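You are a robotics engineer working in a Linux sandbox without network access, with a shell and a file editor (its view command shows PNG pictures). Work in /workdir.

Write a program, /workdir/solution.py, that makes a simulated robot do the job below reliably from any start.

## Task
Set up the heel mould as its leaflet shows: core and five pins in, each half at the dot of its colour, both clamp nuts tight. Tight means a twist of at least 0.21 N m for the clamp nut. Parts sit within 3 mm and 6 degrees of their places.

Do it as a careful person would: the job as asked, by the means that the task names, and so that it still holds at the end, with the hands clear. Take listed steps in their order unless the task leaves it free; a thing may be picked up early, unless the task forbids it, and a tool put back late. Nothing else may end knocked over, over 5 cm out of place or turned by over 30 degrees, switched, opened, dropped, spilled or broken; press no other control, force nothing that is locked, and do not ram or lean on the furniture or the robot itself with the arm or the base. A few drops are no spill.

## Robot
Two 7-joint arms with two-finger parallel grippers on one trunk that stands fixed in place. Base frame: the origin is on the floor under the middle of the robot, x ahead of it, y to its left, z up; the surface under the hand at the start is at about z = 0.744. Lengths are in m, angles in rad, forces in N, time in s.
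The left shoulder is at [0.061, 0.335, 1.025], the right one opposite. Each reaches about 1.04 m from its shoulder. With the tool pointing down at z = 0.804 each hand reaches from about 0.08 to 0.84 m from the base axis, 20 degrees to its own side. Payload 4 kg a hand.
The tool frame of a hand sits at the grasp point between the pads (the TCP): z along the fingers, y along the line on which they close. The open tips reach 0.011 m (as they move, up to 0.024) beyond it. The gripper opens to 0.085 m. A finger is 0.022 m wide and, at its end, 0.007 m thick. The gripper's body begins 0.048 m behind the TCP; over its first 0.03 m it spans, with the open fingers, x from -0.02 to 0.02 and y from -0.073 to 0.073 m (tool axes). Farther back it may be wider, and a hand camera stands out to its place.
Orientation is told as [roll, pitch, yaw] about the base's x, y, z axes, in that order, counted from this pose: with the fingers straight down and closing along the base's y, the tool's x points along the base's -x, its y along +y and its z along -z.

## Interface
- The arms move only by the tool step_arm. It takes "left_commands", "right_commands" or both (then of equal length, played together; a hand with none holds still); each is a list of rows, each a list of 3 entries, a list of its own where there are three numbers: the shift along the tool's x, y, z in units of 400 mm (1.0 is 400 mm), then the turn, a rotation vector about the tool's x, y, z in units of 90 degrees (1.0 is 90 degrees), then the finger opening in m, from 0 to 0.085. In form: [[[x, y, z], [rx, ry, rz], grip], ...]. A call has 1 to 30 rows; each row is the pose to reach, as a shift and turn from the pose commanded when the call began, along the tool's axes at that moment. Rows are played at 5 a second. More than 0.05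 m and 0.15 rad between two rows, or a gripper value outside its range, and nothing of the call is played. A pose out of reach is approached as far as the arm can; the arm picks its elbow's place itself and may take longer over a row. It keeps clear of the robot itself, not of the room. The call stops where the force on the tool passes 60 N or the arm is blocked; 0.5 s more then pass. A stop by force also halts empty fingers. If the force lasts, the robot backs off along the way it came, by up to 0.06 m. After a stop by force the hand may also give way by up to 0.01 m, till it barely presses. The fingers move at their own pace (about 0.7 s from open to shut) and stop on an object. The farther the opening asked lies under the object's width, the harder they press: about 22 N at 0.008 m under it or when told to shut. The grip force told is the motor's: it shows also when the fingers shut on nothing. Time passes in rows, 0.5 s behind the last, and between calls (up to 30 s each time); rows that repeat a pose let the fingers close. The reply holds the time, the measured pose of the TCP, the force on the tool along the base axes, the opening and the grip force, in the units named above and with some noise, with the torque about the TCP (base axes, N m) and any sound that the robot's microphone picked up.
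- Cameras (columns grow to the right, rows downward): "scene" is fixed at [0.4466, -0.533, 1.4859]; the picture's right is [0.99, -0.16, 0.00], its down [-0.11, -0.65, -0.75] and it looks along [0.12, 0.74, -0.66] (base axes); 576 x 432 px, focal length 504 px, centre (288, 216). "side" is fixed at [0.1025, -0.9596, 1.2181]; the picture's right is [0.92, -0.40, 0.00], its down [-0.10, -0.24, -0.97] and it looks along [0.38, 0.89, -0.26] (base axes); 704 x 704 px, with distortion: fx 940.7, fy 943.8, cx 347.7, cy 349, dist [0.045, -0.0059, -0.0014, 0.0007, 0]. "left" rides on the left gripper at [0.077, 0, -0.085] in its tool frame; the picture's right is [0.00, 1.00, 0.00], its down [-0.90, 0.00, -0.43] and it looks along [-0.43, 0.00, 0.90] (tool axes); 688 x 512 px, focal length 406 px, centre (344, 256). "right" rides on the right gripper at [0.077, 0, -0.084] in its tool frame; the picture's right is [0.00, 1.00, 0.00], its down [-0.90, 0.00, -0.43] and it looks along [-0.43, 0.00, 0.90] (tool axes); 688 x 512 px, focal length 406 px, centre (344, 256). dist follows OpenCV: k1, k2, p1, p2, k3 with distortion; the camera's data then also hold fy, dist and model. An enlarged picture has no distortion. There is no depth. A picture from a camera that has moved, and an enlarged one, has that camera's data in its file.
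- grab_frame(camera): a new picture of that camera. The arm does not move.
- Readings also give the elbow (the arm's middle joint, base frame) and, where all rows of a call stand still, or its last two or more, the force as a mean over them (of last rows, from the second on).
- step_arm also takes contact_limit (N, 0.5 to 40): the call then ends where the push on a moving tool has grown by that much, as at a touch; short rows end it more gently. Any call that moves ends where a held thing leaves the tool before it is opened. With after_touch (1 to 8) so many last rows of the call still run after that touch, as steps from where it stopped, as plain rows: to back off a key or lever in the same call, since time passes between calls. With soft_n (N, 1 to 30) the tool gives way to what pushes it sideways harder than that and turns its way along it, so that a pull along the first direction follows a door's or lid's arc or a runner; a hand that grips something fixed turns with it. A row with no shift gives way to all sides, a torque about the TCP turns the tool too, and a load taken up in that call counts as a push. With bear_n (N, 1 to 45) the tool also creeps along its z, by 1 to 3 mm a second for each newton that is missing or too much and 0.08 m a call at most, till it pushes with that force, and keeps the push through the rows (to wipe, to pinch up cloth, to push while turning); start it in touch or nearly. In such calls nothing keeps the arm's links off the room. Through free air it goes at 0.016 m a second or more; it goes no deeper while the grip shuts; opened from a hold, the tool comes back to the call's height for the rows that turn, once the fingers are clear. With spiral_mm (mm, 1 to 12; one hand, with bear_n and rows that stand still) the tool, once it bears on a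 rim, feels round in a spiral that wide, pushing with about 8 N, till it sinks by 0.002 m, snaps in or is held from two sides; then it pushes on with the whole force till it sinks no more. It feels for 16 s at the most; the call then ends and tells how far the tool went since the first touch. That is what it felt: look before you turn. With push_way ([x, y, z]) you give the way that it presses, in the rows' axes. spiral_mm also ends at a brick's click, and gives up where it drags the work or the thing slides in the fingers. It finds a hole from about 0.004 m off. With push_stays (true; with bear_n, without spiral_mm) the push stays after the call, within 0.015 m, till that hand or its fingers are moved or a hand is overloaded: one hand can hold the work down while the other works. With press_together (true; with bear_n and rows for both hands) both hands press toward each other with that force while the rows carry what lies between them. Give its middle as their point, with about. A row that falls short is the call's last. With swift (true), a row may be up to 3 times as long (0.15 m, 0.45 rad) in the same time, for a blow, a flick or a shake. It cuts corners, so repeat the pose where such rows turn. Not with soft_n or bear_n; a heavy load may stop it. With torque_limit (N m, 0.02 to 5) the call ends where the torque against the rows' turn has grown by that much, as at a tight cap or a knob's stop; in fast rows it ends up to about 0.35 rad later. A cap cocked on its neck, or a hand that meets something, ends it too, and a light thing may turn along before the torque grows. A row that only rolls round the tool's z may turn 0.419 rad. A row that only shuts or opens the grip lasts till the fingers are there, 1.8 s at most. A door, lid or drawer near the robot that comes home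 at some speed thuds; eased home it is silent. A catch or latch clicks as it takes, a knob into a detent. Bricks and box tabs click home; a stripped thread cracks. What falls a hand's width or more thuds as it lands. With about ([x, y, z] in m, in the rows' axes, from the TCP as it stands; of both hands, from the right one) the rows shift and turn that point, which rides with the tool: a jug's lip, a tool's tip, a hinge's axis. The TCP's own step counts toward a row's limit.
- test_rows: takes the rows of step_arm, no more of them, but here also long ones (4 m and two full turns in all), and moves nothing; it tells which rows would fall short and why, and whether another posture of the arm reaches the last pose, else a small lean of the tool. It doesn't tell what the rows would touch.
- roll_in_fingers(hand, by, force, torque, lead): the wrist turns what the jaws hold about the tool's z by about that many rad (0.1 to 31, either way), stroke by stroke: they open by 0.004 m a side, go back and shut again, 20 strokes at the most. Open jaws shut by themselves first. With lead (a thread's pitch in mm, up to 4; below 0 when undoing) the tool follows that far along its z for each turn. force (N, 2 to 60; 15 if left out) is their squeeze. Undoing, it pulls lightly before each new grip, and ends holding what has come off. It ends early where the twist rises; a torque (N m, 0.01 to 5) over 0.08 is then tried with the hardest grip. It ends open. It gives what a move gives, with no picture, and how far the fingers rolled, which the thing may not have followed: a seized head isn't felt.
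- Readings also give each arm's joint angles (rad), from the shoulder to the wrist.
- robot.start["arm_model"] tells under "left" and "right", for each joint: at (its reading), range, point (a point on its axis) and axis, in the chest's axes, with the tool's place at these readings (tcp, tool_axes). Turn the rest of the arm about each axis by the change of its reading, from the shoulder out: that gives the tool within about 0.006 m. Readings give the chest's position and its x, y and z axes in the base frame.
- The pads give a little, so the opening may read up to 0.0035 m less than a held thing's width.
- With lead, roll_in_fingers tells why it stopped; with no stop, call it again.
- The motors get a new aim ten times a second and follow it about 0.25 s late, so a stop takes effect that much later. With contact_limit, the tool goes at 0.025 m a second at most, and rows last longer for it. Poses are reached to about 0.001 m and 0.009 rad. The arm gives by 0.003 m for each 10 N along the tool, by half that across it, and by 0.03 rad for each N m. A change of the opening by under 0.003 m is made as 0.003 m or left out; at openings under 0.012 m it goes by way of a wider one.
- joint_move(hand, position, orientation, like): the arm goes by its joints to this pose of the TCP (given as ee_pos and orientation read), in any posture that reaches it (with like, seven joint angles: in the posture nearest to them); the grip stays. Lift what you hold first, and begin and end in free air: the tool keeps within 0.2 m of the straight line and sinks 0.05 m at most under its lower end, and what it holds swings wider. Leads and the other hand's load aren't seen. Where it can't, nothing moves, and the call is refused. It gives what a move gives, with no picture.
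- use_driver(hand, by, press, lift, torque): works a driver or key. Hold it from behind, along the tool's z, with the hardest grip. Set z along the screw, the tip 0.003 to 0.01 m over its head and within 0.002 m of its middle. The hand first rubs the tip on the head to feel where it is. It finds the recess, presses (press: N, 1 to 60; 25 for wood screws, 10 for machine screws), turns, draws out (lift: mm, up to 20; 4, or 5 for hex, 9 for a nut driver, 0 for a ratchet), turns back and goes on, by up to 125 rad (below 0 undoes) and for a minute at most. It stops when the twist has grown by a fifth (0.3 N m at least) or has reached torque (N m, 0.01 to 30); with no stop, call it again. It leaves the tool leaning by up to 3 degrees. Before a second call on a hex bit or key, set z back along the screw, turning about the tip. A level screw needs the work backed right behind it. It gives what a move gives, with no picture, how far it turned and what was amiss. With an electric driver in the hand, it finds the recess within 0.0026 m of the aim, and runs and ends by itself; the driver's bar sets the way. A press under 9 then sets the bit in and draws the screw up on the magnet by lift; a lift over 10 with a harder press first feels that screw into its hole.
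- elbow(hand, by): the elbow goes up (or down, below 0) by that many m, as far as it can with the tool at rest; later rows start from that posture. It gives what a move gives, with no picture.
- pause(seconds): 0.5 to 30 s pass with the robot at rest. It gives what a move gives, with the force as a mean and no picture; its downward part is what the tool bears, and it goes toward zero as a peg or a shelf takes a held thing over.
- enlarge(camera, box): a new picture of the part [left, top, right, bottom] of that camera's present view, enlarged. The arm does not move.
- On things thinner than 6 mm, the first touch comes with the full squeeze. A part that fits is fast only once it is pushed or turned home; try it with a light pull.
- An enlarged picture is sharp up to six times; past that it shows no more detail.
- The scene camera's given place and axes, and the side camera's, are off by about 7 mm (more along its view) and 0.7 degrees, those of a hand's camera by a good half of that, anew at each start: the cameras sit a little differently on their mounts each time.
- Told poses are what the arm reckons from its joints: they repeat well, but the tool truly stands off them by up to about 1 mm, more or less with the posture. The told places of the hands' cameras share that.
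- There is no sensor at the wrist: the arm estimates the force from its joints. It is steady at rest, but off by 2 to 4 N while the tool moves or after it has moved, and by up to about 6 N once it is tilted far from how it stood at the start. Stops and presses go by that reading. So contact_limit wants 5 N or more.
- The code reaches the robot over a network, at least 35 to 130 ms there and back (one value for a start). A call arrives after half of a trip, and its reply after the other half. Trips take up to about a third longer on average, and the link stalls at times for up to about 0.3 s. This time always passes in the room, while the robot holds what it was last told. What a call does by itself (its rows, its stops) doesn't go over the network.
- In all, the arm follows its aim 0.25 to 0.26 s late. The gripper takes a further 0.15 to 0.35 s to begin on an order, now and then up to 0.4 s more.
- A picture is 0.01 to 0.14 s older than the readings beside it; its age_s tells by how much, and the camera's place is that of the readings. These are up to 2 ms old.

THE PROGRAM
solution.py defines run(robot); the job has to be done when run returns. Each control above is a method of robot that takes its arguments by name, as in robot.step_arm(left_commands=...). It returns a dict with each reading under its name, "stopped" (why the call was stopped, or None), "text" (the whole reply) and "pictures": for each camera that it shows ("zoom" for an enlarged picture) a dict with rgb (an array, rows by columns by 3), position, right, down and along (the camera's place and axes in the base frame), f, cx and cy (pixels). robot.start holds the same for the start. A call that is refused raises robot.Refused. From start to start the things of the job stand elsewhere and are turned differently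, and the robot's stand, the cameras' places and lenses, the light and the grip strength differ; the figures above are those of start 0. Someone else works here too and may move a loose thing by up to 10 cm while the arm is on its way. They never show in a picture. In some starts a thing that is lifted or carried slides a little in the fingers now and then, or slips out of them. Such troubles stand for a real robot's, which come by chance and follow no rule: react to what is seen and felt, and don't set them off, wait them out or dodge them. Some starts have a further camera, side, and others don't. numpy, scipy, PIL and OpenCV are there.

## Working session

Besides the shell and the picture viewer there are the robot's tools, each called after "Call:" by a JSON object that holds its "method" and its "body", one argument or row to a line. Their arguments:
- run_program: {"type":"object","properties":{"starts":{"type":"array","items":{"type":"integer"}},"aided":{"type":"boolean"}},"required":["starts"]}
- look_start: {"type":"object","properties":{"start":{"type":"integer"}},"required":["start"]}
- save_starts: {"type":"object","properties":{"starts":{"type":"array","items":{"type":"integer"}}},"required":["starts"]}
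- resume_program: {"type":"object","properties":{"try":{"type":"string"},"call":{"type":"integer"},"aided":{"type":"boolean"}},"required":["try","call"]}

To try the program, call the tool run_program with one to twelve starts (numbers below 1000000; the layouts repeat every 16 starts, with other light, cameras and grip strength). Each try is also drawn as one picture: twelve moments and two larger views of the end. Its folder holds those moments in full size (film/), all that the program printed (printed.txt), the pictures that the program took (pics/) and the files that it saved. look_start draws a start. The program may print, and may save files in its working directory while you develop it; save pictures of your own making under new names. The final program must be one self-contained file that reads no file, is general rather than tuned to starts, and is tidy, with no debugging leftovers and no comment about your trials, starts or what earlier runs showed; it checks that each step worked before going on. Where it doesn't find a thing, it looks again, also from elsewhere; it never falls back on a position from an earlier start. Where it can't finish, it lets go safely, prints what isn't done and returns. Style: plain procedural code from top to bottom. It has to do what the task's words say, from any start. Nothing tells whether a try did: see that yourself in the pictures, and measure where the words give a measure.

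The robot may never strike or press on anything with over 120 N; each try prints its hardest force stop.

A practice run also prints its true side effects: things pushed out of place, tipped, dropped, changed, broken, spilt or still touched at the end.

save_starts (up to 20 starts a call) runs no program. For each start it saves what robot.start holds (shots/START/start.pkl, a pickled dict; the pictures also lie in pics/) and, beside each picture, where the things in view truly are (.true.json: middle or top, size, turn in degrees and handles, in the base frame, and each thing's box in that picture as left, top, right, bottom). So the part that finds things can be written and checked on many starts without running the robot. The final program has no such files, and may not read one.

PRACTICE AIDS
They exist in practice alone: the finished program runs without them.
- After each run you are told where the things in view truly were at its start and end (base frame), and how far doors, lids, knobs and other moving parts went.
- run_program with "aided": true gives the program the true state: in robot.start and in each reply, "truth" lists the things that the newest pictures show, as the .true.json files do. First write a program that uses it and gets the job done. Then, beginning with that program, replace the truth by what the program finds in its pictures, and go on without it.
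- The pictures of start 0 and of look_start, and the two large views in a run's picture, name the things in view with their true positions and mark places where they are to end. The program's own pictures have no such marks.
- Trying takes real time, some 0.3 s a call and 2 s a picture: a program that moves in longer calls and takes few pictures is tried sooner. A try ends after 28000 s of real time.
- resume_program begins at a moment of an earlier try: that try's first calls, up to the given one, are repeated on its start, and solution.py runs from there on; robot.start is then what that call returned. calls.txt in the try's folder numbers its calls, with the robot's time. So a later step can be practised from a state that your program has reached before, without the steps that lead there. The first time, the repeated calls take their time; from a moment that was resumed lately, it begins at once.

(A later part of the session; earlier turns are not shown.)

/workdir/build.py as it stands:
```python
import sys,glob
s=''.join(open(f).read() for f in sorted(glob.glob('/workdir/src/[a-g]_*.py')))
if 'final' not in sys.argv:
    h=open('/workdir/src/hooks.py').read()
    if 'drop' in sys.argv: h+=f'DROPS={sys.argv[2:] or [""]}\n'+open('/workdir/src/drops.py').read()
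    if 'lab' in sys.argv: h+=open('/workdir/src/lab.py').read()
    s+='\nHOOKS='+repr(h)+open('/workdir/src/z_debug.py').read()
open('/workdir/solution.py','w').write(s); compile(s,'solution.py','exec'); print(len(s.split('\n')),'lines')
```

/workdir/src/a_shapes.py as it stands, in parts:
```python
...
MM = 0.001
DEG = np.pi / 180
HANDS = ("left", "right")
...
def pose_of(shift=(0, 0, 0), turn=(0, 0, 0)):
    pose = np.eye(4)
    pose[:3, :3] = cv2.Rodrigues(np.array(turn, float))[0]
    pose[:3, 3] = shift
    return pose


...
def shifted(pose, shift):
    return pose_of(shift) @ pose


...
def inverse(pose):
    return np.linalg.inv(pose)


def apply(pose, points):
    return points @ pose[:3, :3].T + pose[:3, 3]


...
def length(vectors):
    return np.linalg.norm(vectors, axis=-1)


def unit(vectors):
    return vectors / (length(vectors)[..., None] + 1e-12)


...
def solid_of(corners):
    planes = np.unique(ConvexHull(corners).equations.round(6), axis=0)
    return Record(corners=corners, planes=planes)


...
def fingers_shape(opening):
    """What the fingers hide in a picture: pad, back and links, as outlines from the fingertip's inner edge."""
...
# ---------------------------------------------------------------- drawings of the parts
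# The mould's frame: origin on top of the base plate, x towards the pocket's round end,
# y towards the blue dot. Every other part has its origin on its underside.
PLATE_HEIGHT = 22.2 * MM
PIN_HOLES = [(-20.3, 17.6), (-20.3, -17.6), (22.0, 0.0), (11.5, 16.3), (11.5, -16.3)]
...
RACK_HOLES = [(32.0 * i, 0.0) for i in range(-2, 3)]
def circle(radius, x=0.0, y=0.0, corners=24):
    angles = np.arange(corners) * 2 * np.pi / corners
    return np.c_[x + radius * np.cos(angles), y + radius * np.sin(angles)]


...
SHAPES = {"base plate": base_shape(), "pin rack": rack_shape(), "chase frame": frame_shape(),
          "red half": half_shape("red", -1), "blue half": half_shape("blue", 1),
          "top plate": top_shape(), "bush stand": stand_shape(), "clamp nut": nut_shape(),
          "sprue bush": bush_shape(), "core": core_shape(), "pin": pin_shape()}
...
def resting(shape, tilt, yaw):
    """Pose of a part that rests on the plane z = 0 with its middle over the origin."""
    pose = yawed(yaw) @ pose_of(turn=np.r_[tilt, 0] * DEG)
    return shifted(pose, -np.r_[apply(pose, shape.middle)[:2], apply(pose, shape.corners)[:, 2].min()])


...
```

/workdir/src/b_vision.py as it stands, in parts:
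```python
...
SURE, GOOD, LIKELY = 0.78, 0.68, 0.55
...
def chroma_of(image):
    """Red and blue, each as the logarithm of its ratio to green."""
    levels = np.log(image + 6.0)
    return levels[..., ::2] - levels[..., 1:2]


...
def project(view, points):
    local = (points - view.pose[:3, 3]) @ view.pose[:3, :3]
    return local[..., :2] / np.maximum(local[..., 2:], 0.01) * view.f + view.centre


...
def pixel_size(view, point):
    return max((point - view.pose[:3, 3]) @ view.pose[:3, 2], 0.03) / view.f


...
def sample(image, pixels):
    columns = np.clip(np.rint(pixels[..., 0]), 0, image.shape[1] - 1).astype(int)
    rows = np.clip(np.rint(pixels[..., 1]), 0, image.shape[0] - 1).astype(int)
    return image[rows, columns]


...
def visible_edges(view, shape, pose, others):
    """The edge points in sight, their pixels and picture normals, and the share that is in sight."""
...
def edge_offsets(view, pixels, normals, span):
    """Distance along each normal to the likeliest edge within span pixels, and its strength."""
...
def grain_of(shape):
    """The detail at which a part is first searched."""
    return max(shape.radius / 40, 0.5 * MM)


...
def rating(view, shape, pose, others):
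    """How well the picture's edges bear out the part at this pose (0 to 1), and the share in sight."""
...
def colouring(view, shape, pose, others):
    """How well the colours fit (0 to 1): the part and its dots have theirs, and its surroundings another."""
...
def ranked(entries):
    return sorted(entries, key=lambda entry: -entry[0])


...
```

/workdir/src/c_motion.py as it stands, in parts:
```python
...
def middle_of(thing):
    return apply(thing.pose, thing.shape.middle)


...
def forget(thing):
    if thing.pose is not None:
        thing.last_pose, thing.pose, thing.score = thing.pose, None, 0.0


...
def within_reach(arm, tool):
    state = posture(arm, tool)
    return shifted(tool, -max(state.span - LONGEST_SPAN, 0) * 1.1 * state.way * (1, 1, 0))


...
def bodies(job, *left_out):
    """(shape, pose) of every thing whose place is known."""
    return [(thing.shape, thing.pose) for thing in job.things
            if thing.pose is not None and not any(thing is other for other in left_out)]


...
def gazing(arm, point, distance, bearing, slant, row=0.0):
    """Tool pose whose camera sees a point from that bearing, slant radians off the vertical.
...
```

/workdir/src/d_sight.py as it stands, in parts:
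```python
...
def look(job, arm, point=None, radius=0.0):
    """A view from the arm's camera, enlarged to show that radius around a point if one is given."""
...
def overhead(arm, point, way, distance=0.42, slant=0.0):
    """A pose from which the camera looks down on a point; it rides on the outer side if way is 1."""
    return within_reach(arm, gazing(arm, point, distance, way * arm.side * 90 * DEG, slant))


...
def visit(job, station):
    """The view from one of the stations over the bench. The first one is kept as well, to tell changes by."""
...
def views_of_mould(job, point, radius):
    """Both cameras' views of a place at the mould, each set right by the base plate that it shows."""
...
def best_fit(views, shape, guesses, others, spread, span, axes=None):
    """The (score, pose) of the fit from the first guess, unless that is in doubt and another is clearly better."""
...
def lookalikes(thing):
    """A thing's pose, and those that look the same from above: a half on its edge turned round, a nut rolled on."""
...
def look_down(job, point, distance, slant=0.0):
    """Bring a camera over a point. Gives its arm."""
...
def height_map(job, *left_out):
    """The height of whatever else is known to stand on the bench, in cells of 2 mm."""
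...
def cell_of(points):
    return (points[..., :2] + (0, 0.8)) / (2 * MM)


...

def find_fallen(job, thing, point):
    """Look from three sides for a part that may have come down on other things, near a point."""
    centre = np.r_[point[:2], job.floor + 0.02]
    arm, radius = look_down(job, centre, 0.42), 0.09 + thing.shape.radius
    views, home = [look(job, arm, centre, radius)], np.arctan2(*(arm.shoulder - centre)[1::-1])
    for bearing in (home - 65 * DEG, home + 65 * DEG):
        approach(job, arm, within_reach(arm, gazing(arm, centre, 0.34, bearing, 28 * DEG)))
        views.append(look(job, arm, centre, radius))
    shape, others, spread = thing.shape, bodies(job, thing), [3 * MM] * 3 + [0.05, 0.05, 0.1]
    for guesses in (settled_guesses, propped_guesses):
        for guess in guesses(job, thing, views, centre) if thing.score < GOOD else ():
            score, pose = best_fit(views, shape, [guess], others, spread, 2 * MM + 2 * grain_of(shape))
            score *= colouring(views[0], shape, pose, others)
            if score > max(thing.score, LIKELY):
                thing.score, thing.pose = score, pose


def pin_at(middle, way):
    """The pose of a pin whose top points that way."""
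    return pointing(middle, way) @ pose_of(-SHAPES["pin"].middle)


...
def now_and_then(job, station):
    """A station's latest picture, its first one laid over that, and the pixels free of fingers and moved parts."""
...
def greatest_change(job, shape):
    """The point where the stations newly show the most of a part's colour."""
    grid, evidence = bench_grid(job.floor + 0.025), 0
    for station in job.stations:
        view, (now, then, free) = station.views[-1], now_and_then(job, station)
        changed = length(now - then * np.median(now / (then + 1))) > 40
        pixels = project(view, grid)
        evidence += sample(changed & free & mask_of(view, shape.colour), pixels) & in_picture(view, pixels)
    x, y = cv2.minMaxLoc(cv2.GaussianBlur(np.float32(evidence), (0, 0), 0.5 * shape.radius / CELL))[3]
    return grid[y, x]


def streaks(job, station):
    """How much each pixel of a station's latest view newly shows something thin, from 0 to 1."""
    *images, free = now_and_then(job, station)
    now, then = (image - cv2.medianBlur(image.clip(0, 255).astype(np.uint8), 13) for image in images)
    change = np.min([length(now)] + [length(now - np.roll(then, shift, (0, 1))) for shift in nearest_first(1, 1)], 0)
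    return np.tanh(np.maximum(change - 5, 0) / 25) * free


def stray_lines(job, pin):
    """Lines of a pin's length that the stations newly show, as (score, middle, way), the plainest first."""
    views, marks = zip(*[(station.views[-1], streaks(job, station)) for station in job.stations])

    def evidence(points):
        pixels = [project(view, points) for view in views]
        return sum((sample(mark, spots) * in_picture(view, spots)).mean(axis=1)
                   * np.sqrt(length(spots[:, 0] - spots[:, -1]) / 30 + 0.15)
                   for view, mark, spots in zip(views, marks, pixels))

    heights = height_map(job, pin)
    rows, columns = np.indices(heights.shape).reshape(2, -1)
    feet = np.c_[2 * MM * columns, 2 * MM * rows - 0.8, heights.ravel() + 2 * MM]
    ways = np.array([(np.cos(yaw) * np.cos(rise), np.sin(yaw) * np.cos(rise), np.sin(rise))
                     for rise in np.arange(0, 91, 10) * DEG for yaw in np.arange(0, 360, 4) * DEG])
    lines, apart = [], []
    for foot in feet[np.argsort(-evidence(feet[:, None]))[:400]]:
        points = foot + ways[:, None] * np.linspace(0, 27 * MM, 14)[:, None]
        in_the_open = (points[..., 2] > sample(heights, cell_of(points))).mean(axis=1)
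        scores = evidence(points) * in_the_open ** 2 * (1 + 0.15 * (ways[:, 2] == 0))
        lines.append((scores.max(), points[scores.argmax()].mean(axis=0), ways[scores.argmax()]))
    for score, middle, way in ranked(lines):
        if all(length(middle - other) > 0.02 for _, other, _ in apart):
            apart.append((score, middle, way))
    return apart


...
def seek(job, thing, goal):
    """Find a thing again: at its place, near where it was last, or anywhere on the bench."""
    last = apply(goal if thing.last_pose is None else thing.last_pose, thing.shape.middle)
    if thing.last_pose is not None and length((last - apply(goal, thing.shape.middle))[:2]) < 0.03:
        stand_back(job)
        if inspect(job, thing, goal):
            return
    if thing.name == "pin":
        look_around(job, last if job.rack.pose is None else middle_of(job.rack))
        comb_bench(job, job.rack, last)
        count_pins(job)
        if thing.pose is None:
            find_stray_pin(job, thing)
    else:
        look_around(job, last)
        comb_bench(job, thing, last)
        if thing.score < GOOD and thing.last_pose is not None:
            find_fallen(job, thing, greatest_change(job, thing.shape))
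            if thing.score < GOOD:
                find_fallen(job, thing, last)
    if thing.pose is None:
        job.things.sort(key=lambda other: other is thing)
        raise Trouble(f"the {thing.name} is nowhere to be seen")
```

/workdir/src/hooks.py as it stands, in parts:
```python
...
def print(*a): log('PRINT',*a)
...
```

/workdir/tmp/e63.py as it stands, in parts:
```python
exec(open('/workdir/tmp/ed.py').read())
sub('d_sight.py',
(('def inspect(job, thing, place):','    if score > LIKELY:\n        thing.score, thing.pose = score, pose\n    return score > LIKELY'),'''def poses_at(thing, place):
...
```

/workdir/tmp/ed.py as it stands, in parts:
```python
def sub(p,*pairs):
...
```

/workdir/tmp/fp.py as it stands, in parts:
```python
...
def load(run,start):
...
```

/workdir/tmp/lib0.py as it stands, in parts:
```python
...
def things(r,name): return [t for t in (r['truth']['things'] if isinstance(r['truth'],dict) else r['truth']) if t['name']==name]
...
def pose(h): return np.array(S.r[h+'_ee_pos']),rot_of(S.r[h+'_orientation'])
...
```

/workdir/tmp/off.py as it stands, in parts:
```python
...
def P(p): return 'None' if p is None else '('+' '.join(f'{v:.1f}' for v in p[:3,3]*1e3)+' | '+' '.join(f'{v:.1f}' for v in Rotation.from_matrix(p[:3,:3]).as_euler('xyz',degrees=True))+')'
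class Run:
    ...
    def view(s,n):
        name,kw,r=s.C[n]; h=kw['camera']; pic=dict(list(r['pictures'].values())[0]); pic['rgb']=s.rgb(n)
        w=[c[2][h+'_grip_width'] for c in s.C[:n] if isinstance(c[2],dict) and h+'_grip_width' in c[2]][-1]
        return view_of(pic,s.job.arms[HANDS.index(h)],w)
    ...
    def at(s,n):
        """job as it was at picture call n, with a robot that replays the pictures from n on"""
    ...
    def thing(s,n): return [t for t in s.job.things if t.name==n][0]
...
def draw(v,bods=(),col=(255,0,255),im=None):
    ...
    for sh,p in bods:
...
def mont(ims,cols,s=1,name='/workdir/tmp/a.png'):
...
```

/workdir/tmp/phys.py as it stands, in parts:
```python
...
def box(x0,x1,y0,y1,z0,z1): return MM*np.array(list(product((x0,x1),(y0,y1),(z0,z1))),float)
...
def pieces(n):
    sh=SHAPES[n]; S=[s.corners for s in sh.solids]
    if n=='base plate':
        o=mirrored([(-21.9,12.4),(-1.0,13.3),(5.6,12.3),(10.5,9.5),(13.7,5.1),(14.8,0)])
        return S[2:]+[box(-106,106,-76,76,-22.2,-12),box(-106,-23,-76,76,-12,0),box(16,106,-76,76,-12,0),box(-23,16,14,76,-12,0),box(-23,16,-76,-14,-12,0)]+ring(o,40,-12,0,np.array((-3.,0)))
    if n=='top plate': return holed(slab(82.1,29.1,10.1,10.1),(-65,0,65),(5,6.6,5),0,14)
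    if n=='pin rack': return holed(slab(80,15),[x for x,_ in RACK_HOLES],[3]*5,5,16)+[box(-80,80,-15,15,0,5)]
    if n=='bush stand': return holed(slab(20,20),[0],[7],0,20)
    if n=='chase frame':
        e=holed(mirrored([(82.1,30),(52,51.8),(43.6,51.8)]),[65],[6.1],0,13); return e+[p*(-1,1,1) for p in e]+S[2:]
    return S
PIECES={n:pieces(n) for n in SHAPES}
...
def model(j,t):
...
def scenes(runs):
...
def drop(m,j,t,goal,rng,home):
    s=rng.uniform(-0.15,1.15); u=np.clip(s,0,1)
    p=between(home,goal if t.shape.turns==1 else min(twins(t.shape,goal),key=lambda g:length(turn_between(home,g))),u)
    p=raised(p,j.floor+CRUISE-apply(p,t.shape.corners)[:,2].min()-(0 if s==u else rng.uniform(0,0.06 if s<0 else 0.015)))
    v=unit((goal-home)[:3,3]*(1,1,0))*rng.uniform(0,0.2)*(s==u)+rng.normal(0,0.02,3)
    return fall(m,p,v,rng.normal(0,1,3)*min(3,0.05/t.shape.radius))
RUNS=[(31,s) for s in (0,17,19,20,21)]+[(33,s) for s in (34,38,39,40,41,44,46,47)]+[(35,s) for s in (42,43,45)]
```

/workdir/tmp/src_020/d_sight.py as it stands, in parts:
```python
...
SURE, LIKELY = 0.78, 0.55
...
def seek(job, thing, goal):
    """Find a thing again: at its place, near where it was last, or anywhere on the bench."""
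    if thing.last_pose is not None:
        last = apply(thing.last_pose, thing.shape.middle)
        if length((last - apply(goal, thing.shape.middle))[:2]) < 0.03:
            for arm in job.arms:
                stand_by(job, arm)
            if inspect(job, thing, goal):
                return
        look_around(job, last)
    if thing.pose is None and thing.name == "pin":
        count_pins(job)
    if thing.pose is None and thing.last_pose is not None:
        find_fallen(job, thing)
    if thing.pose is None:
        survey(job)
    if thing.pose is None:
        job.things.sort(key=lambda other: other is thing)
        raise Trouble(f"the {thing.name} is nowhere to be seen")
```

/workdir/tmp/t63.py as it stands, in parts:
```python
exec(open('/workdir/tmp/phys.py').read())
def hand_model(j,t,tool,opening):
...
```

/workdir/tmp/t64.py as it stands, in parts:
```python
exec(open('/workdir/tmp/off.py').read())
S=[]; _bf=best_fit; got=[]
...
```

View /workdir/tmp/a.png

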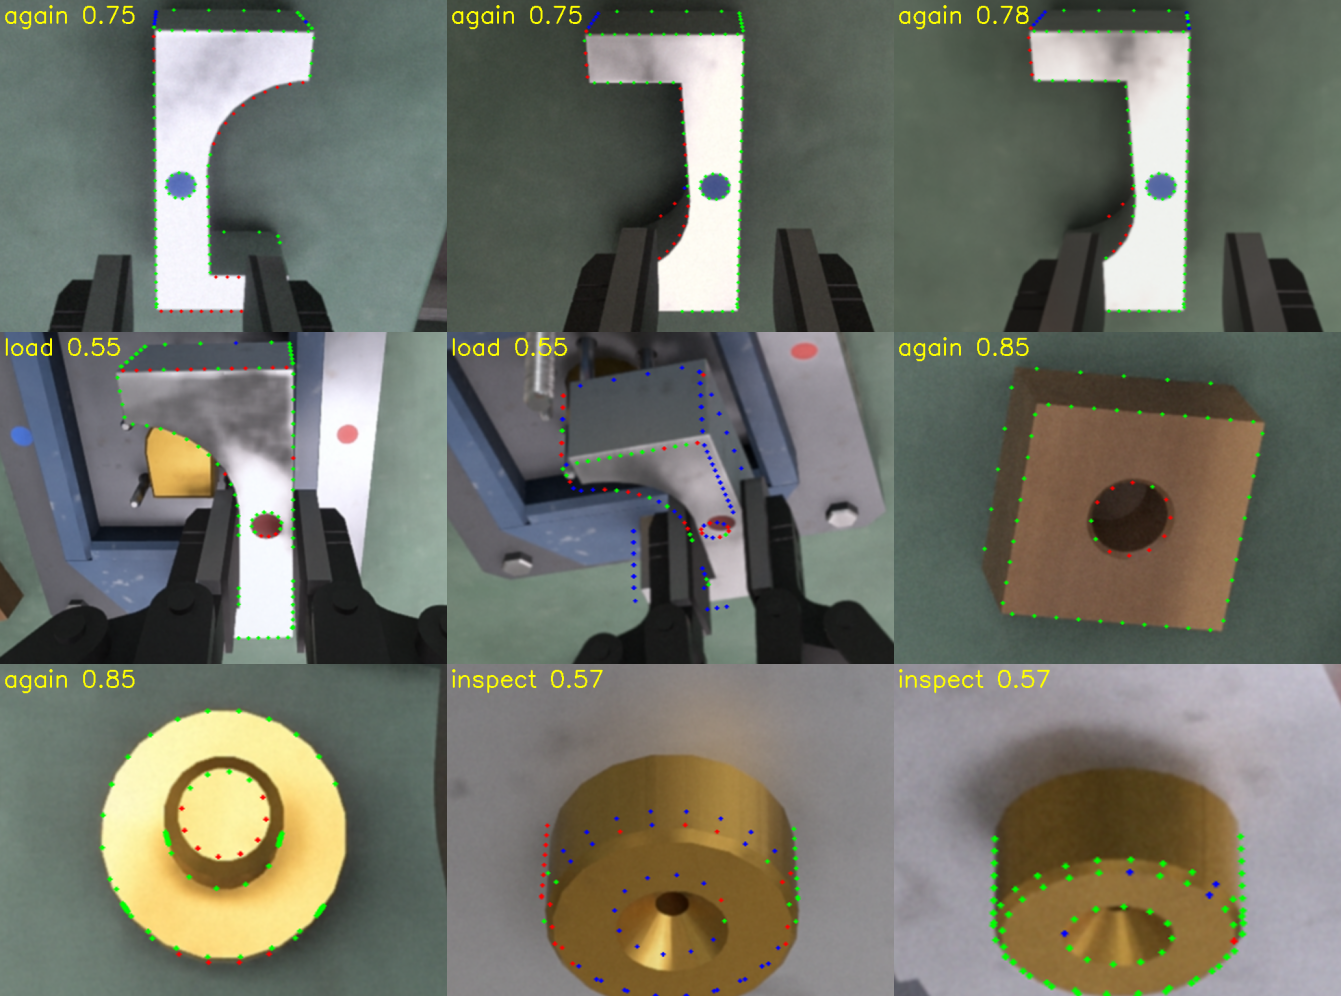

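```bash
cd /workdir && export OMP_NUM_THREADS=1 OPENBLAS_NUM_THREADS=1; grep -H -E "inspect sprue bush True 0.(57|73)|load [a-z ]+ 0\.[0-6]" runs/03[1356]_start*/log.txt | cut -c6-150; cat > tmp/t66.py <<'EOF'
exec(open('/workdir/tmp/off.py').read())
_fit=fit; got=[]
def fit(views,shape,pose,others,*a):
    p=_fit(views,shape,pose,others,*a)
    if shape is SHAPES['base plate']: got.append((Record(**vars(views[0])),p,others))
    return p
ims=[]
for a in sys.argv[1:]:
    run,start,n=map(int,a.split(':')); r=Run(run,start); j=r.at(n); got.clear()
    views_of_mould(j,j.base.pose[:3,3],.1); sh=j.base.shape
    for v,p,o in got[1::2]:
        print(a,P(inverse(j.base.pose)@p),rating(v,sh,p,o))
        pts,px,nm,_=visible_edges(v,sh,p,o); im=draw(v); sl=0.6+0.25*MM/pixel_size(v,pts.mean(0)); off,stg=edge_offsets(v,px,nm,2.5*sl)
        for (x,y),c,b in zip(px,off,stg): cv2.circle(im,(int(x*8),int(y*8)),16,(255,0,0) if b<5 else (0,0,255) if abs(c)>sl else (0,255,0),-1,cv2.LINE_AA,3)
        ims.append(im)
mont(ims,2,.8)
EOF
python3 tmp/t66.py 36:42:372
```

```text
031_start17/log.txt:[124 189s]  load core 0.68 (-2.1 0.4 1.7 | -0.5 -0.0 -0.6) SLID err [-0.3  1.6 -1.1] tilt 10 yaw -96.0
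031_start21/log.txt:[325 464s]  load red half 0.63 (0.2 -0.8 1.7 | -0.0 1.1 -0.1)  err [ 0.5 -1.1  1. ] tilt 0 yaw -94.0
031_start21/log.txt:[415 642s]  load top plate 0.64 (-0.4 -0.3 0.3 | 0.4 0.1 0.2)  err [ 0.5 -1.1  1.9] tilt 0 yaw -95.0
033_start38/log.txt:[743 1220s]  inspect sprue bush True 0.73 (0.2 -0.4 0.0 | 0.1 -0.2 -0.0) err [-0.7  0.   0.6] tilt 0 yaw 24.0
033_start39/log.txt:[155 209s]  load core 0.65 (-2.1 0.1 1.8 | -0.2 0.1 0.2) SLID err [-0.6  1.2 -1.1] tilt 10 yaw -95.0
035_start33/log.txt:[154 200s]  load core 0.68 (-0.5 0.4 1.5 | -0.4 -0.0 0.8)  err [ 0.3  1.3 -1.4] tilt 10 yaw -96.0
035_start43/log.txt:[656 913s]  inspect sprue bush True 0.57 (-0.9 -0.3 -0.4 | 0.1 0.2 0.0) err [ 0.7  0.6 -0.3] tilt 0 yaw 25.0
035_start45/log.txt:[355 478s]  load blue half 0.68 (1.8 0.2 4.0 | 0.4 0.3 0.8) SLID err [ 1.2  1.  -0.2] tilt 0 yaw -92.0
036_start42/log.txt:[176 237s]  load pin 0.64 (-0.2 -0.1 -0.5 | -0.4 -0.4 0.1)  err [ 0.1 -0.3 -0.5] tilt 0 yaw -66.0
036_start42/log.txt:[373 504s]  load red half 0.55 (0.0 0.0 0.0 | 0.0 0.0 0.0)  err [ 1.3 -2.2  3.4] tilt 0 yaw -95.0
36:42:372 (-1.3 -1.4 -2.7 | -0.1 -0.0 -0.0) (np.float32(0.97248745), np.float64(0.36649214659685864))
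36:42:372 (-1.0 -0.2 -0.6 | -0.1 -0.0 0.1) (np.float32(0.90105647), np.float64(0.6243093922651933))
```

```bash
cd /workdir && export OMP_NUM_THREADS=1 OPENBLAS_NUM_THREADS=1; python3 tmp/t66.py 35:43:653 31:21:414
```

```text
35:43:653 (0.2 -2.0 -0.5 | -0.0 -0.0 -0.0) (np.float32(0.5705623), np.float64(0.22631578947368422))
35:43:653 (0.1 0.5 -0.3 | 0.0 -0.0 -0.0) (np.float32(0.92031884), np.float64(0.5628415300546448))
31:21:414 (0.2 0.1 0.2 | -0.0 0.0 0.0) (np.float32(0.89311904), np.float64(0.3105263157894737))
31:21:414 (-0.6 0.8 -0.5 | -0.0 -0.0 -0.1) (np.float32(0.922843), np.float64(0.3967391304347826))
```

View /workdir/tmp/a.png

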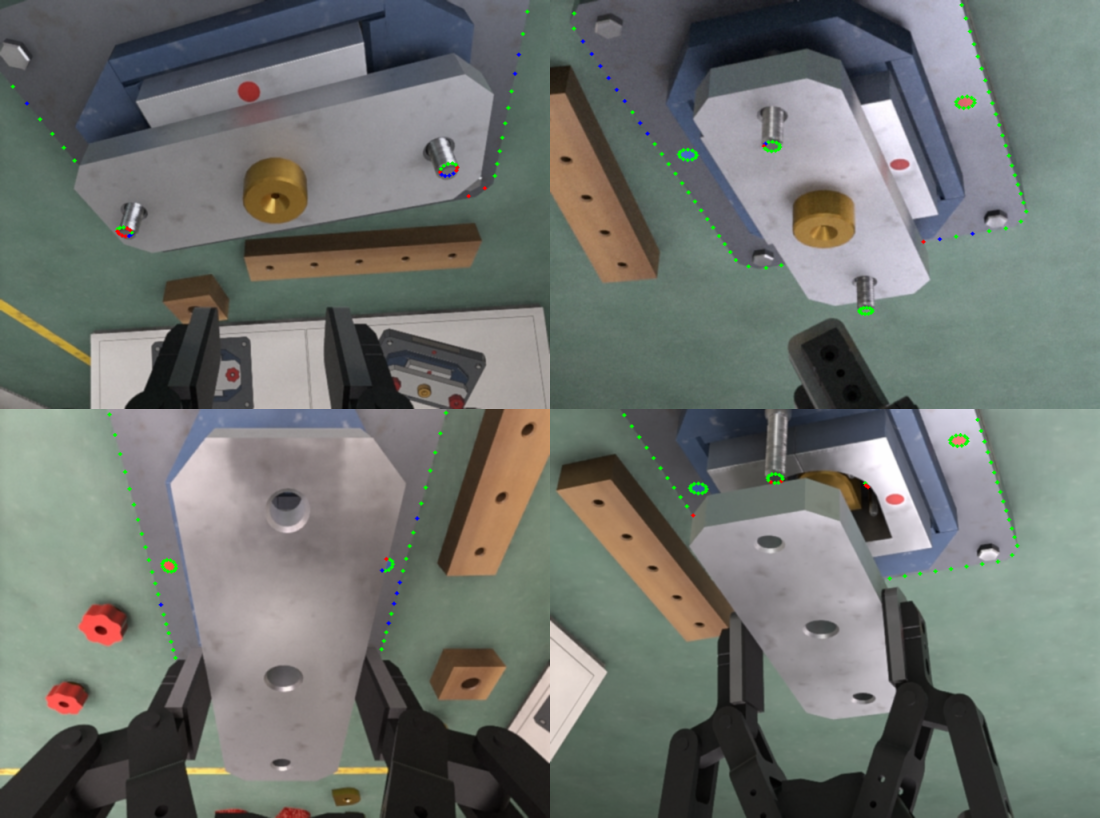

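```bash
cd /workdir && export OMP_NUM_THREADS=1 OPENBLAS_NUM_THREADS=1; cp -r src tmp/src_038; cat > tmp/toy.py <<'EOF'
exec(open('/workdir/tmp/phys.py').read())
cv2.setNumThreads(1)
RGB={'base plate':(140,134,150),'pin rack':(175,122,84),'bush stand':(170,120,84),'chase frame':(80,102,150),'clamp nut':(205,60,58),'core':(225,180,75),'sprue bush':(225,180,75),'pin':(150,147,152)}
SOL={n:[solid_of(p) for p in PIECES[n]] for n in PIECES}
def prism(o,a,b): return solid_of(MM*np.array([(*p,z) for p in o for z in (a,b)],float))
SOL['clamp nut']=[prism(circle(8.8),0,6),prism(circle(13),6,18)]+[prism(circle(4,x,y,14),6,18) for x,y in circle(11.05,corners=7)]
SOL['top plate']=SHAPES['top plate'].solids; SOL['pin rack']=SHAPES['pin rack'].solids
DARK=(45,42,45)
DOTS={'base plate':[((0,-64,0),4,(240,90,90)),((0,64,0),4,(80,130,240))]+[((x,y,0),3.4,DARK) for x,y in PIN_HOLES],'red half':[((0,-32.6,26),4,(190,60,60))],'blue half':[((0,32.6,26),4,(70,100,190))],
 'clamp nut':[((0,0,18),4.3,(70,25,25)),((0,0,0),4.5,(70,25,25))],'sprue bush':[((0,0,25.6),5.6,(160,120,40))],'top plate':[((x,0,z),r,(110,108,112)) for x,r in((0,7.4),(65,5.75),(-65,5.75)) for z in(0,14)],'pin rack':[((x,0,16),3.25,(70,45,25)) for x,_ in RACK_HOLES]}
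LIGHT=unit(np.array([.25,.2,1])); NOISE=np.random.default_rng(0).normal(0,2.5,(600,800,3)).astype(np.float32)
def render(cam,f,c,size,scene):
    W,H=size; im=np.empty((H,W,3),np.float32); im[:]=(112,132,116); zb=np.full((H,W),9,np.float32); v=Record(pose=cam,f=f,centre=c-.5)
    for name,solids,pose in scene:
        loc=inverse(pose)@cam
        for s in solids:
            px=project(v,apply(pose,s.corners)); (x0,y0),(x1,y1)=np.clip([px.min(0),px.max(0)+2],0,size).astype(int)
            if x1<=x0 or y1<=y0: continue
            m=np.zeros((y1-y0,x1-x0),np.uint8); cv2.fillConvexPoly(m,cv2.convexHull(np.rint(np.clip(px,-9000,9000)-(x0,y0)).astype(np.int32)),1); ys,xs=np.nonzero(cv2.dilate(m,None)); ys+=y0; xs+=x0
            rays=(np.c_[(xs-v.centre[0])/f,(ys-v.centre[1])/f,np.ones(len(xs))]@loc[:3,:3].T).astype(np.float32)
            rate=s.planes[:,:3].astype(np.float32)@rays.T+np.float32(1e-12); cr=-(s.planes[:,:3]@loc[:3,3]+s.planes[:,3]).astype(np.float32)[:,None]/rate
            e=np.where(rate<0,cr,0); z=e.max(0,initial=0); ok=(z<np.where(rate>0,cr,9).min(0,initial=9)+1e-6)&(z<zb[ys,xs]-1e-6)&(z>0)
            if not ok.any(): continue
            n=s.planes[e[:,ok].argmax(0),:3]@pose[:3,:3].T; col=np.tile(np.float32(RGB.get(name,(185,182,190)) if name else (70,66,70)),(ok.sum(),1))
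            for p,r,k in DOTS.get(name,()): d=loc[:3,3]+rays[ok]*z[ok,None]-MM*np.array(p); col[(length(d)<r*MM)&(abs(d[:,2])<1e-4)]=k
            im[ys[ok],xs[ok]]=col*(.42+.08*n[:,:1]+.55*np.maximum(n@LIGHT,0)[:,None]**1.5); zb[ys[ok],xs[ok]]=z[ok]
    a,b=np.random.randint(0,80,2)
    return np.clip(cv2.GaussianBlur(im,(0,0),.7)+NOISE[a:a+H,b:b+W],0,255).astype(np.uint8)
def approach(job,arm,target): arm.tool=arm.aim=target
def set_fingers(job,arm,o): arm.opening=arm.width=o
def toy_robot(j):
    def pic(camera,box=None):
        a=j.arms[HANDS.index(camera)]; told=a.tool@a.mount; f,c=a.f,a.size/2
        if box: k=a.size[0]/(box[2]-box[0]); f,c=f*k,(c-box[:2])*k
        sc=[(t.name,SOL[t.name],t.true) for t in j.things if t.true is not None]+[('',fingers_shape(a.width).solids,a.tool)]
        p=dict(rgb=render(told@a.correction,f,c,a.size,sc),position=told[:3,3],right=told[:3,0],down=told[:3,1],along=told[:3,2],f=f,cx=c[0],cy=c[1])
        j.shots.append(p['rgb']); return {'pictures':{'zoom':p,camera:p}}
    j.robot=Record(grab_frame=pic,enlarge=pic); j.shots=[]; j.stations=[]
    for t in j.things: t.true=t.pose
    for arm in j.arms[::-1]:
        arm.bench_chroma=chroma_of(np.float32((112,132,116)))
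        for ahead,out,way in ((0.1,0.08,-1),(-0.04,0.06,-1),(-0.02,0.25,-1),(-0.02,0.3,1)):
            point=j.base.pose[:3,3]+(ahead,arm.side*out,-PLATE_HEIGHT); j.stations.append(Record(arm=arm,point=point,pose=overhead(arm,point,way),views=[])); visit(j,j.stations[-1])
def miss(t,true):
    if t.pose is None: return 99
    return cKDTree(apply(true,t.shape.skin)).query(apply(t.pose,t.shape.skin))[0].max()*1e3
def trial(j,t,goal,last,true):
    keep=[(o,dict(vars(o))) for o in j.things]; order=list(j.things)
    for o in j.things: o.true=o.pose
    t.true=true; t.pose=last; forget(t); t.tried=[]; j.shots.clear(); t0=time.process_time()
    try: seek(j,t,goal)
    except Trouble: pass
    r=(miss(t,true),t.score,time.process_time()-t0,t.pose)
    for o,d in keep: vars(o).update(d)
    j.things[:]=order
    return r
EOF
sed -i 's/    return fall(m,p,v,/    drop.at=p\n    return fall(m,p,v,/' tmp/phys.py
cat > tmp/t67.py <<'EOF'
exec(open('/workdir/tmp/toy.py').read())
part=int(sys.argv[1]); rng=np.random.default_rng(part+int(sys.argv[2])); out=[]
for key,j,t,step,goal in scenes(RUNS[part::2]):
    if key[2]==0: toy_robot(j)
    if t.name=='pin': continue
    m=model(j,t); home=t.pose
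    for i in range(2 if t.name=='clamp nut' else 4):
        true=drop(m,j,t,goal,rng,home); out.append((key,t.name,drop.at,true,trial(j,t,goal,drop.at,true)))
    pickle.dump(out,open(f'/workdir/tmp/seeks{part}.pkl','wb'))
EOF
cat > tmp/t68.py <<'EOF'
exec(open('/workdir/tmp/off.py').read())
F=sum((pickle.load(open(f'/workdir/tmp/{(sys.argv+["seeks"])[1]}{p}.pkl','rb')) for p in (0,1)),[]); J={}
for n in SHAPES:
    R=[f for f in F if f[1]==n]
    if not R: continue
    print(n,len(R),'bad',sum(f[4][0]>5 for f in R),'cpu',round(np.mean([f[4][2] for f in R])))
    for f in R:
        if f[4][0]>5:
            k=f[0][:2]; j=J.get(k) or Run(*k).job; J[k]=j; b=inverse(j.base.pose)@f[3]
            print('  ',[f is g for g in F].index(True),f[0][1],np.round(apply(b,SHAPES[n].middle)*1e3+(0,0,22)).astype(int).tolist(),np.round(f[3][2,:3],2).tolist(),f'miss {f[4][0]:.0f} score {f[4][1]:.2f}')
EOF
(python3 tmp/t67.py 0 10 > tmp/o0.txt 2>&1 & python3 tmp/t67.py 1 10 > tmp/o1.txt 2>&1 &) ; sleep 540; cat tmp/o0.txt tmp/o1.txt; python3 tmp/t68.py
```

```text
chase frame 16 bad 2 cpu 3
   34 19 [14, 15, 70] [-0.0, -0.86, 0.51] miss 99 score 0.00
   73 20 [0, -1, 47] [0.1, -0.01, 1.0] miss 99 score 0.00
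red half 16 bad 2 cpu 22
   37 19 [-78, -9, 48] [0.0, -0.0, 1.0] miss 37 score 0.76
   51 17 [-130, -36, 34] [0.36, 0.93, -0.0] miss 29 score 0.76
blue half 12 bad 0 cpu 28
top plate 12 bad 0 cpu 5
clamp nut 12 bad 0 cpu 5
sprue bush 12 bad 0 cpu 4
core 16 bad 0 cpu 4
```

```bash
cd /workdir
while pgrep -f t67.py >/dev/null; do sleep 10; done; export OMP_NUM_THREADS=1; python3 tmp/t68.py
```

```text
Still running in the background as job /tmp/bash_jobs.1000/ced91e7cc6a4 (pid 14872).
```

```bash
cd /workdir; pgrep -af "t67.py" | cut -c1-80; cat tmp/o0.txt tmp/o1.txt; for i in $(seq 55); do pgrep -f "python3 tmp/t6[7].py" >/dev/null || break; sleep 10; done;  OMP_NUM_THREADS=1 python3 tmp/t68.py
```

```text
chase frame 48 bad 3 cpu 3
   34 19 [14, 15, 70] [-0.0, -0.86, 0.51] miss 99 score 0.00
   185 20 [0, -1, 47] [0.1, -0.01, 1.0] miss 99 score 0.00
   243 39 [13, 17, 68] [0.0, 0.83, 0.56] miss 99 score 0.00
red half 48 bad 6 cpu 31
   37 19 [-78, -9, 48] [0.0, -0.0, 1.0] miss 37 score 0.76
   65 21 [-119, 15, 31] [0.45, 0.03, 0.89] miss 36 score 0.72
   163 17 [-130, -36, 34] [0.36, 0.93, -0.0] miss 29 score 0.76
   244 39 [-38, -37, 58] [-0.31, 0.77, 0.55] miss 99 score 0.00
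   247 39 [-138, -30, 25] [0.31, -0.0, 0.95] miss 25 score 0.85
   274 41 [-110, -61, 34] [0.45, 0.2, 0.87] miss 41 score 0.71
blue half 40 bad 5 cpu 25
   41 19 [0, 22, 43] [0.0, 0.3, 0.96] miss 8 score 0.77
   42 19 [-103, 66, 35] [0.0, 0.0, 1.0] miss 22 score 0.60
   97 38 [-1, 26, 53] [-0.14, -0.75, 0.65] miss 8 score 0.79
   124 40 [-131, 88, 21] [0.19, -0.0, 0.98] miss 15 score 0.72
   276 41 [-145, 38, 25] [0.25, -0.09, 0.96] miss 23 score 0.70
top plate 40 bad 1 cpu 5
   46 19 [0, -23, 77] [-0.0, -1.0, 0.0] miss 99 score 0.00
clamp nut 40 bad 3 cpu 4
   54 19 [-28, -21, 71] [0.0, -0.0, -1.0] miss 6 score 0.86
   139 40 [-32, -27, 71] [0.0, 0.0, -1.0] miss 6 score 0.92
   263 39 [-47, -22, 71] [0.0, 0.0, -1.0] miss 6 score 0.91
sprue bush 40 bad 0 cpu 3
core 48 bad 0 cpu 5
```

```bash
cd /workdir; export OMP_NUM_THREADS=1 OPENBLAS_NUM_THREADS=1; cat > tmp/e1.py <<'EOF'
exec(open('/workdir/tmp/ed.py').read())
sub('d_sight.py',
('''def find_fallen(job, thing, point):
    """Look from three sides for a part that may have come down on other things, near a point."""
''','''def find_fallen(job, thing, point, suspected=()):
    """Look from three sides for a part near a point, in the suspected poses or come down on other things."""
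'''),
('''    for guesses in (settled_guesses, propped_guesses):
        for guess in guesses(job, thing, views, centre) if thing.score < GOOD else ():
''','''    for guesses in (lambda *_: suspected, settled_guesses, propped_guesses):
        for guess in guesses(job, thing, views, centre) if thing.score < SURE else ():
'''),
('''    for station in job.stations:
        view, (now, then, free) = station.views[-1], now_and_then(job, station)
''','''    for station in job.stations:
        view = visit(job, station)
        now, then, free = now_and_then(job, station)
'''),
('''    views, marks = zip(*[(station.views[-1], streaks(job, station)) for station in job.stations])
''','''    views = [visit(job, station) for station in job.stations]
    marks = [streaks(job, station) for station in job.stations]
'''),
('''    for station in job.stations:
        visit(job, station)
    for score, middle''','''    for score, middle'''),
('''def pin_at(middle, way):''','''def find_lost(job, thing, point):
    """Make sure of a part that was lost near a point; from above, one that leans can seem to lie flat elsewhere."""
    if thing.pose is not None:
        middle, suspected = middle_of(thing), lookalikes(thing)
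        thing.score, thing.pose = 0.0, None
        find_fallen(job, thing, middle, suspected)
    if thing.score < GOOD:
        find_fallen(job, thing, greatest_change(job, thing.shape))
    if thing.score < GOOD:
        find_fallen(job, thing, point)


def pin_at(middle, way):'''),
(('''        if thing.score < GOOD and thing.last_pose is not None:''','''    if thing.pose is None:
        job.things.sort'''),'''        if thing.last_pose is not None:
            find_lost(job, thing, last)
'''))
EOF
python3 tmp/e1.py; python3 build.py; for i in $(seq 55); do pgrep -f "bin/python.* tmp/t6[7].py" >/dev/null || break; sleep 10; done; pgrep -f "bin/python.* tmp/t6[7].py"
```

```text
2173 lines
14824
14825
```

```bash
cd /workdir; export OMP_NUM_THREADS=1 OPENBLAS_NUM_THREADS=1; for i in $(seq 55); do pgrep -f "bin/python.* tmp/t6[7].py" >/dev/null || break; sleep 10; done; pgrep -f "bin/python.* tmp/t6[7].py"; python3 tmp/t68.py | grep bad
```

```text
chase frame 64 bad 4 cpu 3
red half 64 bad 7 cpu 31
blue half 64 bad 7 cpu 25
top plate 64 bad 1 cpu 5
clamp nut 64 bad 4 cpu 4
sprue bush 64 bad 1 cpu 4
core 64 bad 1 cpu 4
```

```bash
cd /workdir; export OMP_NUM_THREADS=1 OPENBLAS_NUM_THREADS=1; kill -- -$(cat /tmp/bash_jobs.1000/ced91e7cc6a4/pid) 2>/dev/null; cat > tmp/t69.py <<'EOF'
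exec(open('/workdir/tmp/toy.py').read())
part=int(sys.argv[1]); F=[f for f in pickle.load(open(f'/workdir/tmp/{sys.argv[2]}{part}.pkl','rb')) if f[4][0]>5]; out=[]; ims=[]
for key,j,t,step,goal in scenes([k for k in RUNS[part::2] if any(f[0][:2]==k for f in F)]):
    if key[2]==0: toy_robot(j)
    for f in F:
        if f[0]==key:
            r=trial(j,t,goal,f[2],f[3]); out.append((*f[:4],r))
            if r[0]>5:
                a=j.arms[0]; m=apply(f[3],t.shape.middle); t.true=f[3]; approach(j,a,gazing(a,m,.3,2.5,.5)); v=look(j,a,m,t.shape.radius*1.3+.015); im=draw(v)
                if r[3] is not None:
                    for x,y in visible_edges(v,t.shape,r[3],[])[1]: cv2.circle(im,(int(x),int(y)),3,(255,0,255),-1)
                cv2.putText(im,f'{key[1]} {t.name} {r[1]:.2f}',(5,45),0,1.6,(0,255,255),3); ims.append(im)
pickle.dump(out,open(f'/workdir/tmp/re{part}.pkl','wb')); pickle.dump(ims,open(f'/workdir/tmp/ims{part}.pkl','wb'))
EOF
cat > tmp/re.sh <<'EOF'
cd /workdir; export OMP_NUM_THREADS=1 OPENBLAS_NUM_THREADS=1
python3 tmp/t69.py 0 $1 & python3 tmp/t69.py 1 $1; wait; python3 tmp/t68.py re
python3 -c "
exec(open('/workdir/tmp/off.py').read())
mont(sum((pickle.load(open(f'/workdir/tmp/ims{p}.pkl','rb')) for p in (0,1)),[]),5,.38)"
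EOF
time bash tmp/re.sh seeks
```

```text
chase frame 4 bad 4 cpu 6
   0 19 [14, 15, 70] [-0.0, -0.86, 0.51] miss 99 score 0.00
   10 47 [6, -21, 66] [0.0, -0.77, 0.64] miss 99 score 0.00
   18 20 [0, -1, 47] [0.1, -0.01, 1.0] miss 99 score 0.00
   19 39 [13, 17, 68] [0.0, 0.83, 0.56] miss 99 score 0.00
red half 7 bad 2 cpu 43
   17 17 [-130, -36, 34] [0.36, 0.93, -0.0] miss 8 score 0.94
   20 39 [-38, -37, 58] [-0.31, 0.77, 0.55] miss 99 score 0.00
blue half 7 bad 3 cpu 43
   2 19 [0, 22, 43] [0.0, 0.3, 0.96] miss 8 score 0.77
   3 19 [-103, 66, 35] [0.0, 0.0, 1.0] miss 14 score 0.73
   7 38 [-1, 26, 53] [-0.14, -0.75, 0.65] miss 8 score 0.79
top plate 1 bad 1 cpu 18
   4 19 [0, -23, 77] [-0.0, -1.0, 0.0] miss 99 score 0.00
clamp nut 4 bad 4 cpu 14
   5 19 [-28, -21, 71] [0.0, -0.0, -1.0] miss 6 score 0.91
   9 40 [-32, -27, 71] [0.0, 0.0, -1.0] miss 6 score 0.92
   16 43 [-73, -71, 31] [0.0, -0.0, -1.0] miss 6 score 0.91
   22 39 [-47, -22, 71] [0.0, 0.0, -1.0] miss 6 score 0.91
sprue bush 1 bad 1 cpu 27
   15 43 [-4, -3, 70] [0.38, -0.3, 0.87] miss 99 score 0.00
core 1 bad 1 cpu 22
   13 43 [-5, 2, 29] [0.0, -0.48, 0.88] miss 99 score 0.00
real	8m45.388s
user	12m36.981s
sys	0m2.209s
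```

View /workdir/tmp/a.png

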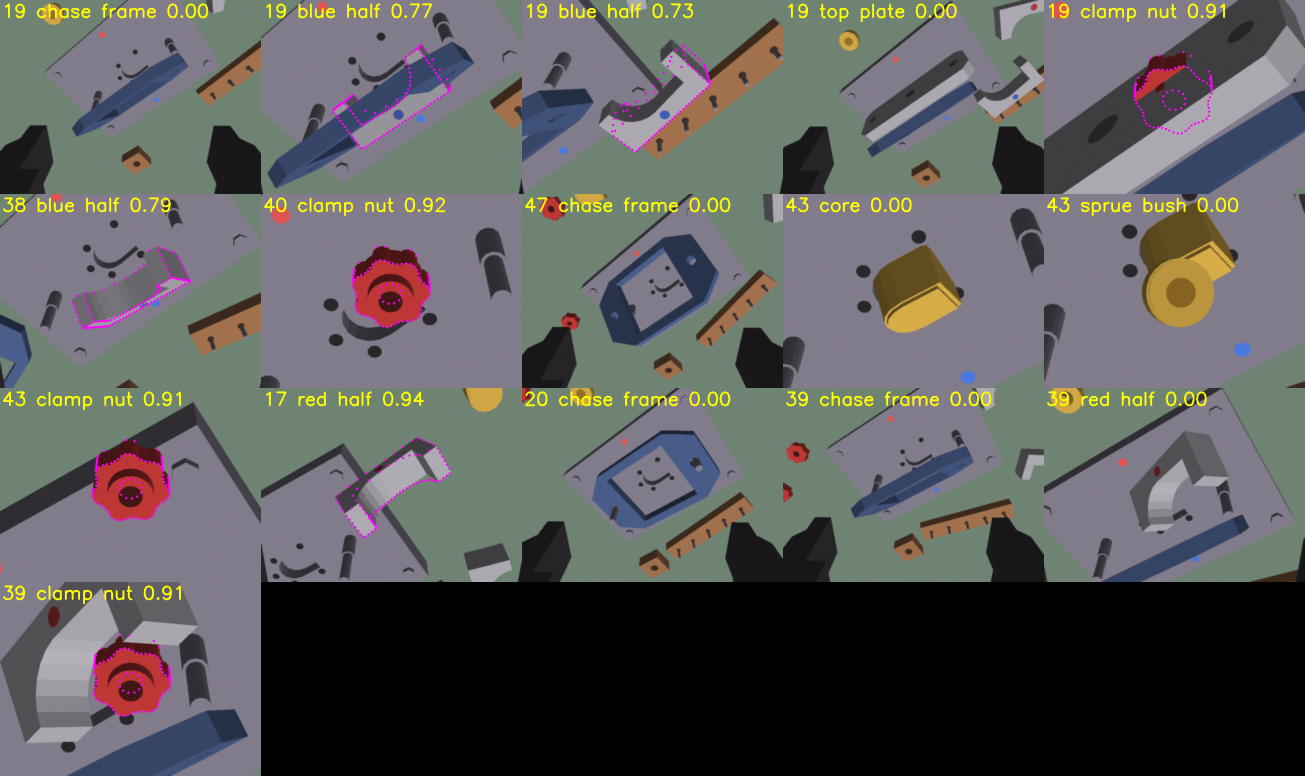

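```bash
cd /workdir; export OMP_NUM_THREADS=1 OPENBLAS_NUM_THREADS=1; cat > tmp/e1.py <<'EOF'
exec(open('/workdir/tmp/ed.py').read())
sub('d_sight.py',
(('''def find_fallen(job, thing, point''','''def find_lost('''),'''def views_round(job, centre, radius):
    """Views of a place from above and from two sides."""
    arm = look_down(job, centre, 0.42)
    views, home = [look(job, arm, centre, radius)], np.arctan2(*(arm.shoulder - centre)[1::-1])
    for bearing in (home - 65 * DEG, home + 65 * DEG):
        approach(job, arm, within_reach(arm, gazing(arm, centre, 0.34, bearing, 28 * DEG)))
        views.append(look(job, arm, centre, radius))
    return views


def shaken(shape, pose):
    middle, (shift, turn) = apply(pose, shape.middle), np.random.normal(size=(2, 3))
    return pose_of(middle + 5 * MM * shift, 7 * MM / shape.radius * turn) @ shifted(pose, -middle)


def find_fallen(job, thing, point, suspected=()):
    """Look from three sides for a part near a point, in the suspected poses or come down on other things."""
    shape, centre = thing.shape, np.r_[point[:2], job.floor + 0.02]
    views, others, heights = views_round(job, centre, 0.09 + shape.radius), bodies(job, thing), height_map(job, thing)

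    def judged(guess):
        score, pose = best_fit(views, shape, [guess], others, [3 * MM] * 3 + [0.05, 0.05, 0.1],
                               2 * MM + 2 * grain_of(shape))
        skin = apply(pose, shape.skin)
        buried = np.mean(skin[:, 2] < sample(heights, cell_of(skin)) - 3 * MM)
        return score * colouring(views[0], shape, pose, others) * max(1 - buried, 0.85), pose

    found = [judged(pose) for pose in [*suspected, shifted(resting(shape, shape.tilts[0], 0), centre)]]
    for guesses in (settled_guesses, propped_guesses):
        if ranked(found)[0][0] < SURE:
            found += [judged(pose) for pose in guesses(job, thing, views, centre)]
    for _ in range(300):
        if ranked(found)[0][0] < SURE:
            found.append(judged(shaken(shape, ranked(found)[int(min(len(found), 20) * np.random.random() ** 2)][1])))
    if ranked(found)[0][0] > max(thing.score, LIKELY):
        thing.score, thing.pose = ranked(found)[0]


'''))
EOF
python3 tmp/e1.py; python3 build.py; sed -i 's/t.true=f\[3\]; approach/[setattr(o,"true",o.pose) for o in j.things]; t.true=f[3]; approach/' tmp/t69.py; cp tmp/re0.pkl tmp/rb0.pkl; cp tmp/re1.pkl tmp/rb1.pkl; time bash tmp/re.sh rb
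```

```text
2194 lines
chase frame 4 bad 3 cpu 28
   0 19 [14, 15, 70] [-0.0, -0.86, 0.51] miss 99 score 0.00
   7 47 [6, -21, 66] [0.0, -0.77, 0.64] miss 136 score 0.77
   13 39 [13, 17, 68] [0.0, 0.83, 0.56] miss 131 score 0.63
red half 2 bad 2 cpu 80
   11 17 [-130, -36, 34] [0.36, 0.93, -0.0] miss 8 score 0.94
   14 39 [-38, -37, 58] [-0.31, 0.77, 0.55] miss 107 score 0.85
blue half 3 bad 2 cpu 68
   2 19 [-103, 66, 35] [0.0, 0.0, 1.0] miss 15 score 0.77
   5 38 [-1, 26, 53] [-0.14, -0.75, 0.65] miss 8 score 0.80
top plate 1 bad 0 cpu 43
clamp nut 4 bad 4 cpu 13
   4 19 [-28, -21, 71] [0.0, -0.0, -1.0] miss 6 score 0.78
   6 40 [-32, -27, 71] [0.0, 0.0, -1.0] miss 6 score 0.83
   10 43 [-73, -71, 31] [0.0, -0.0, -1.0] miss 6 score 0.80
   15 39 [-47, -22, 71] [0.0, 0.0, -1.0] miss 6 score 0.79
sprue bush 1 bad 0 cpu 18
core 1 bad 0 cpu 30
real	7m0.979s
user	10m25.113s
sys	0m2.020s
```

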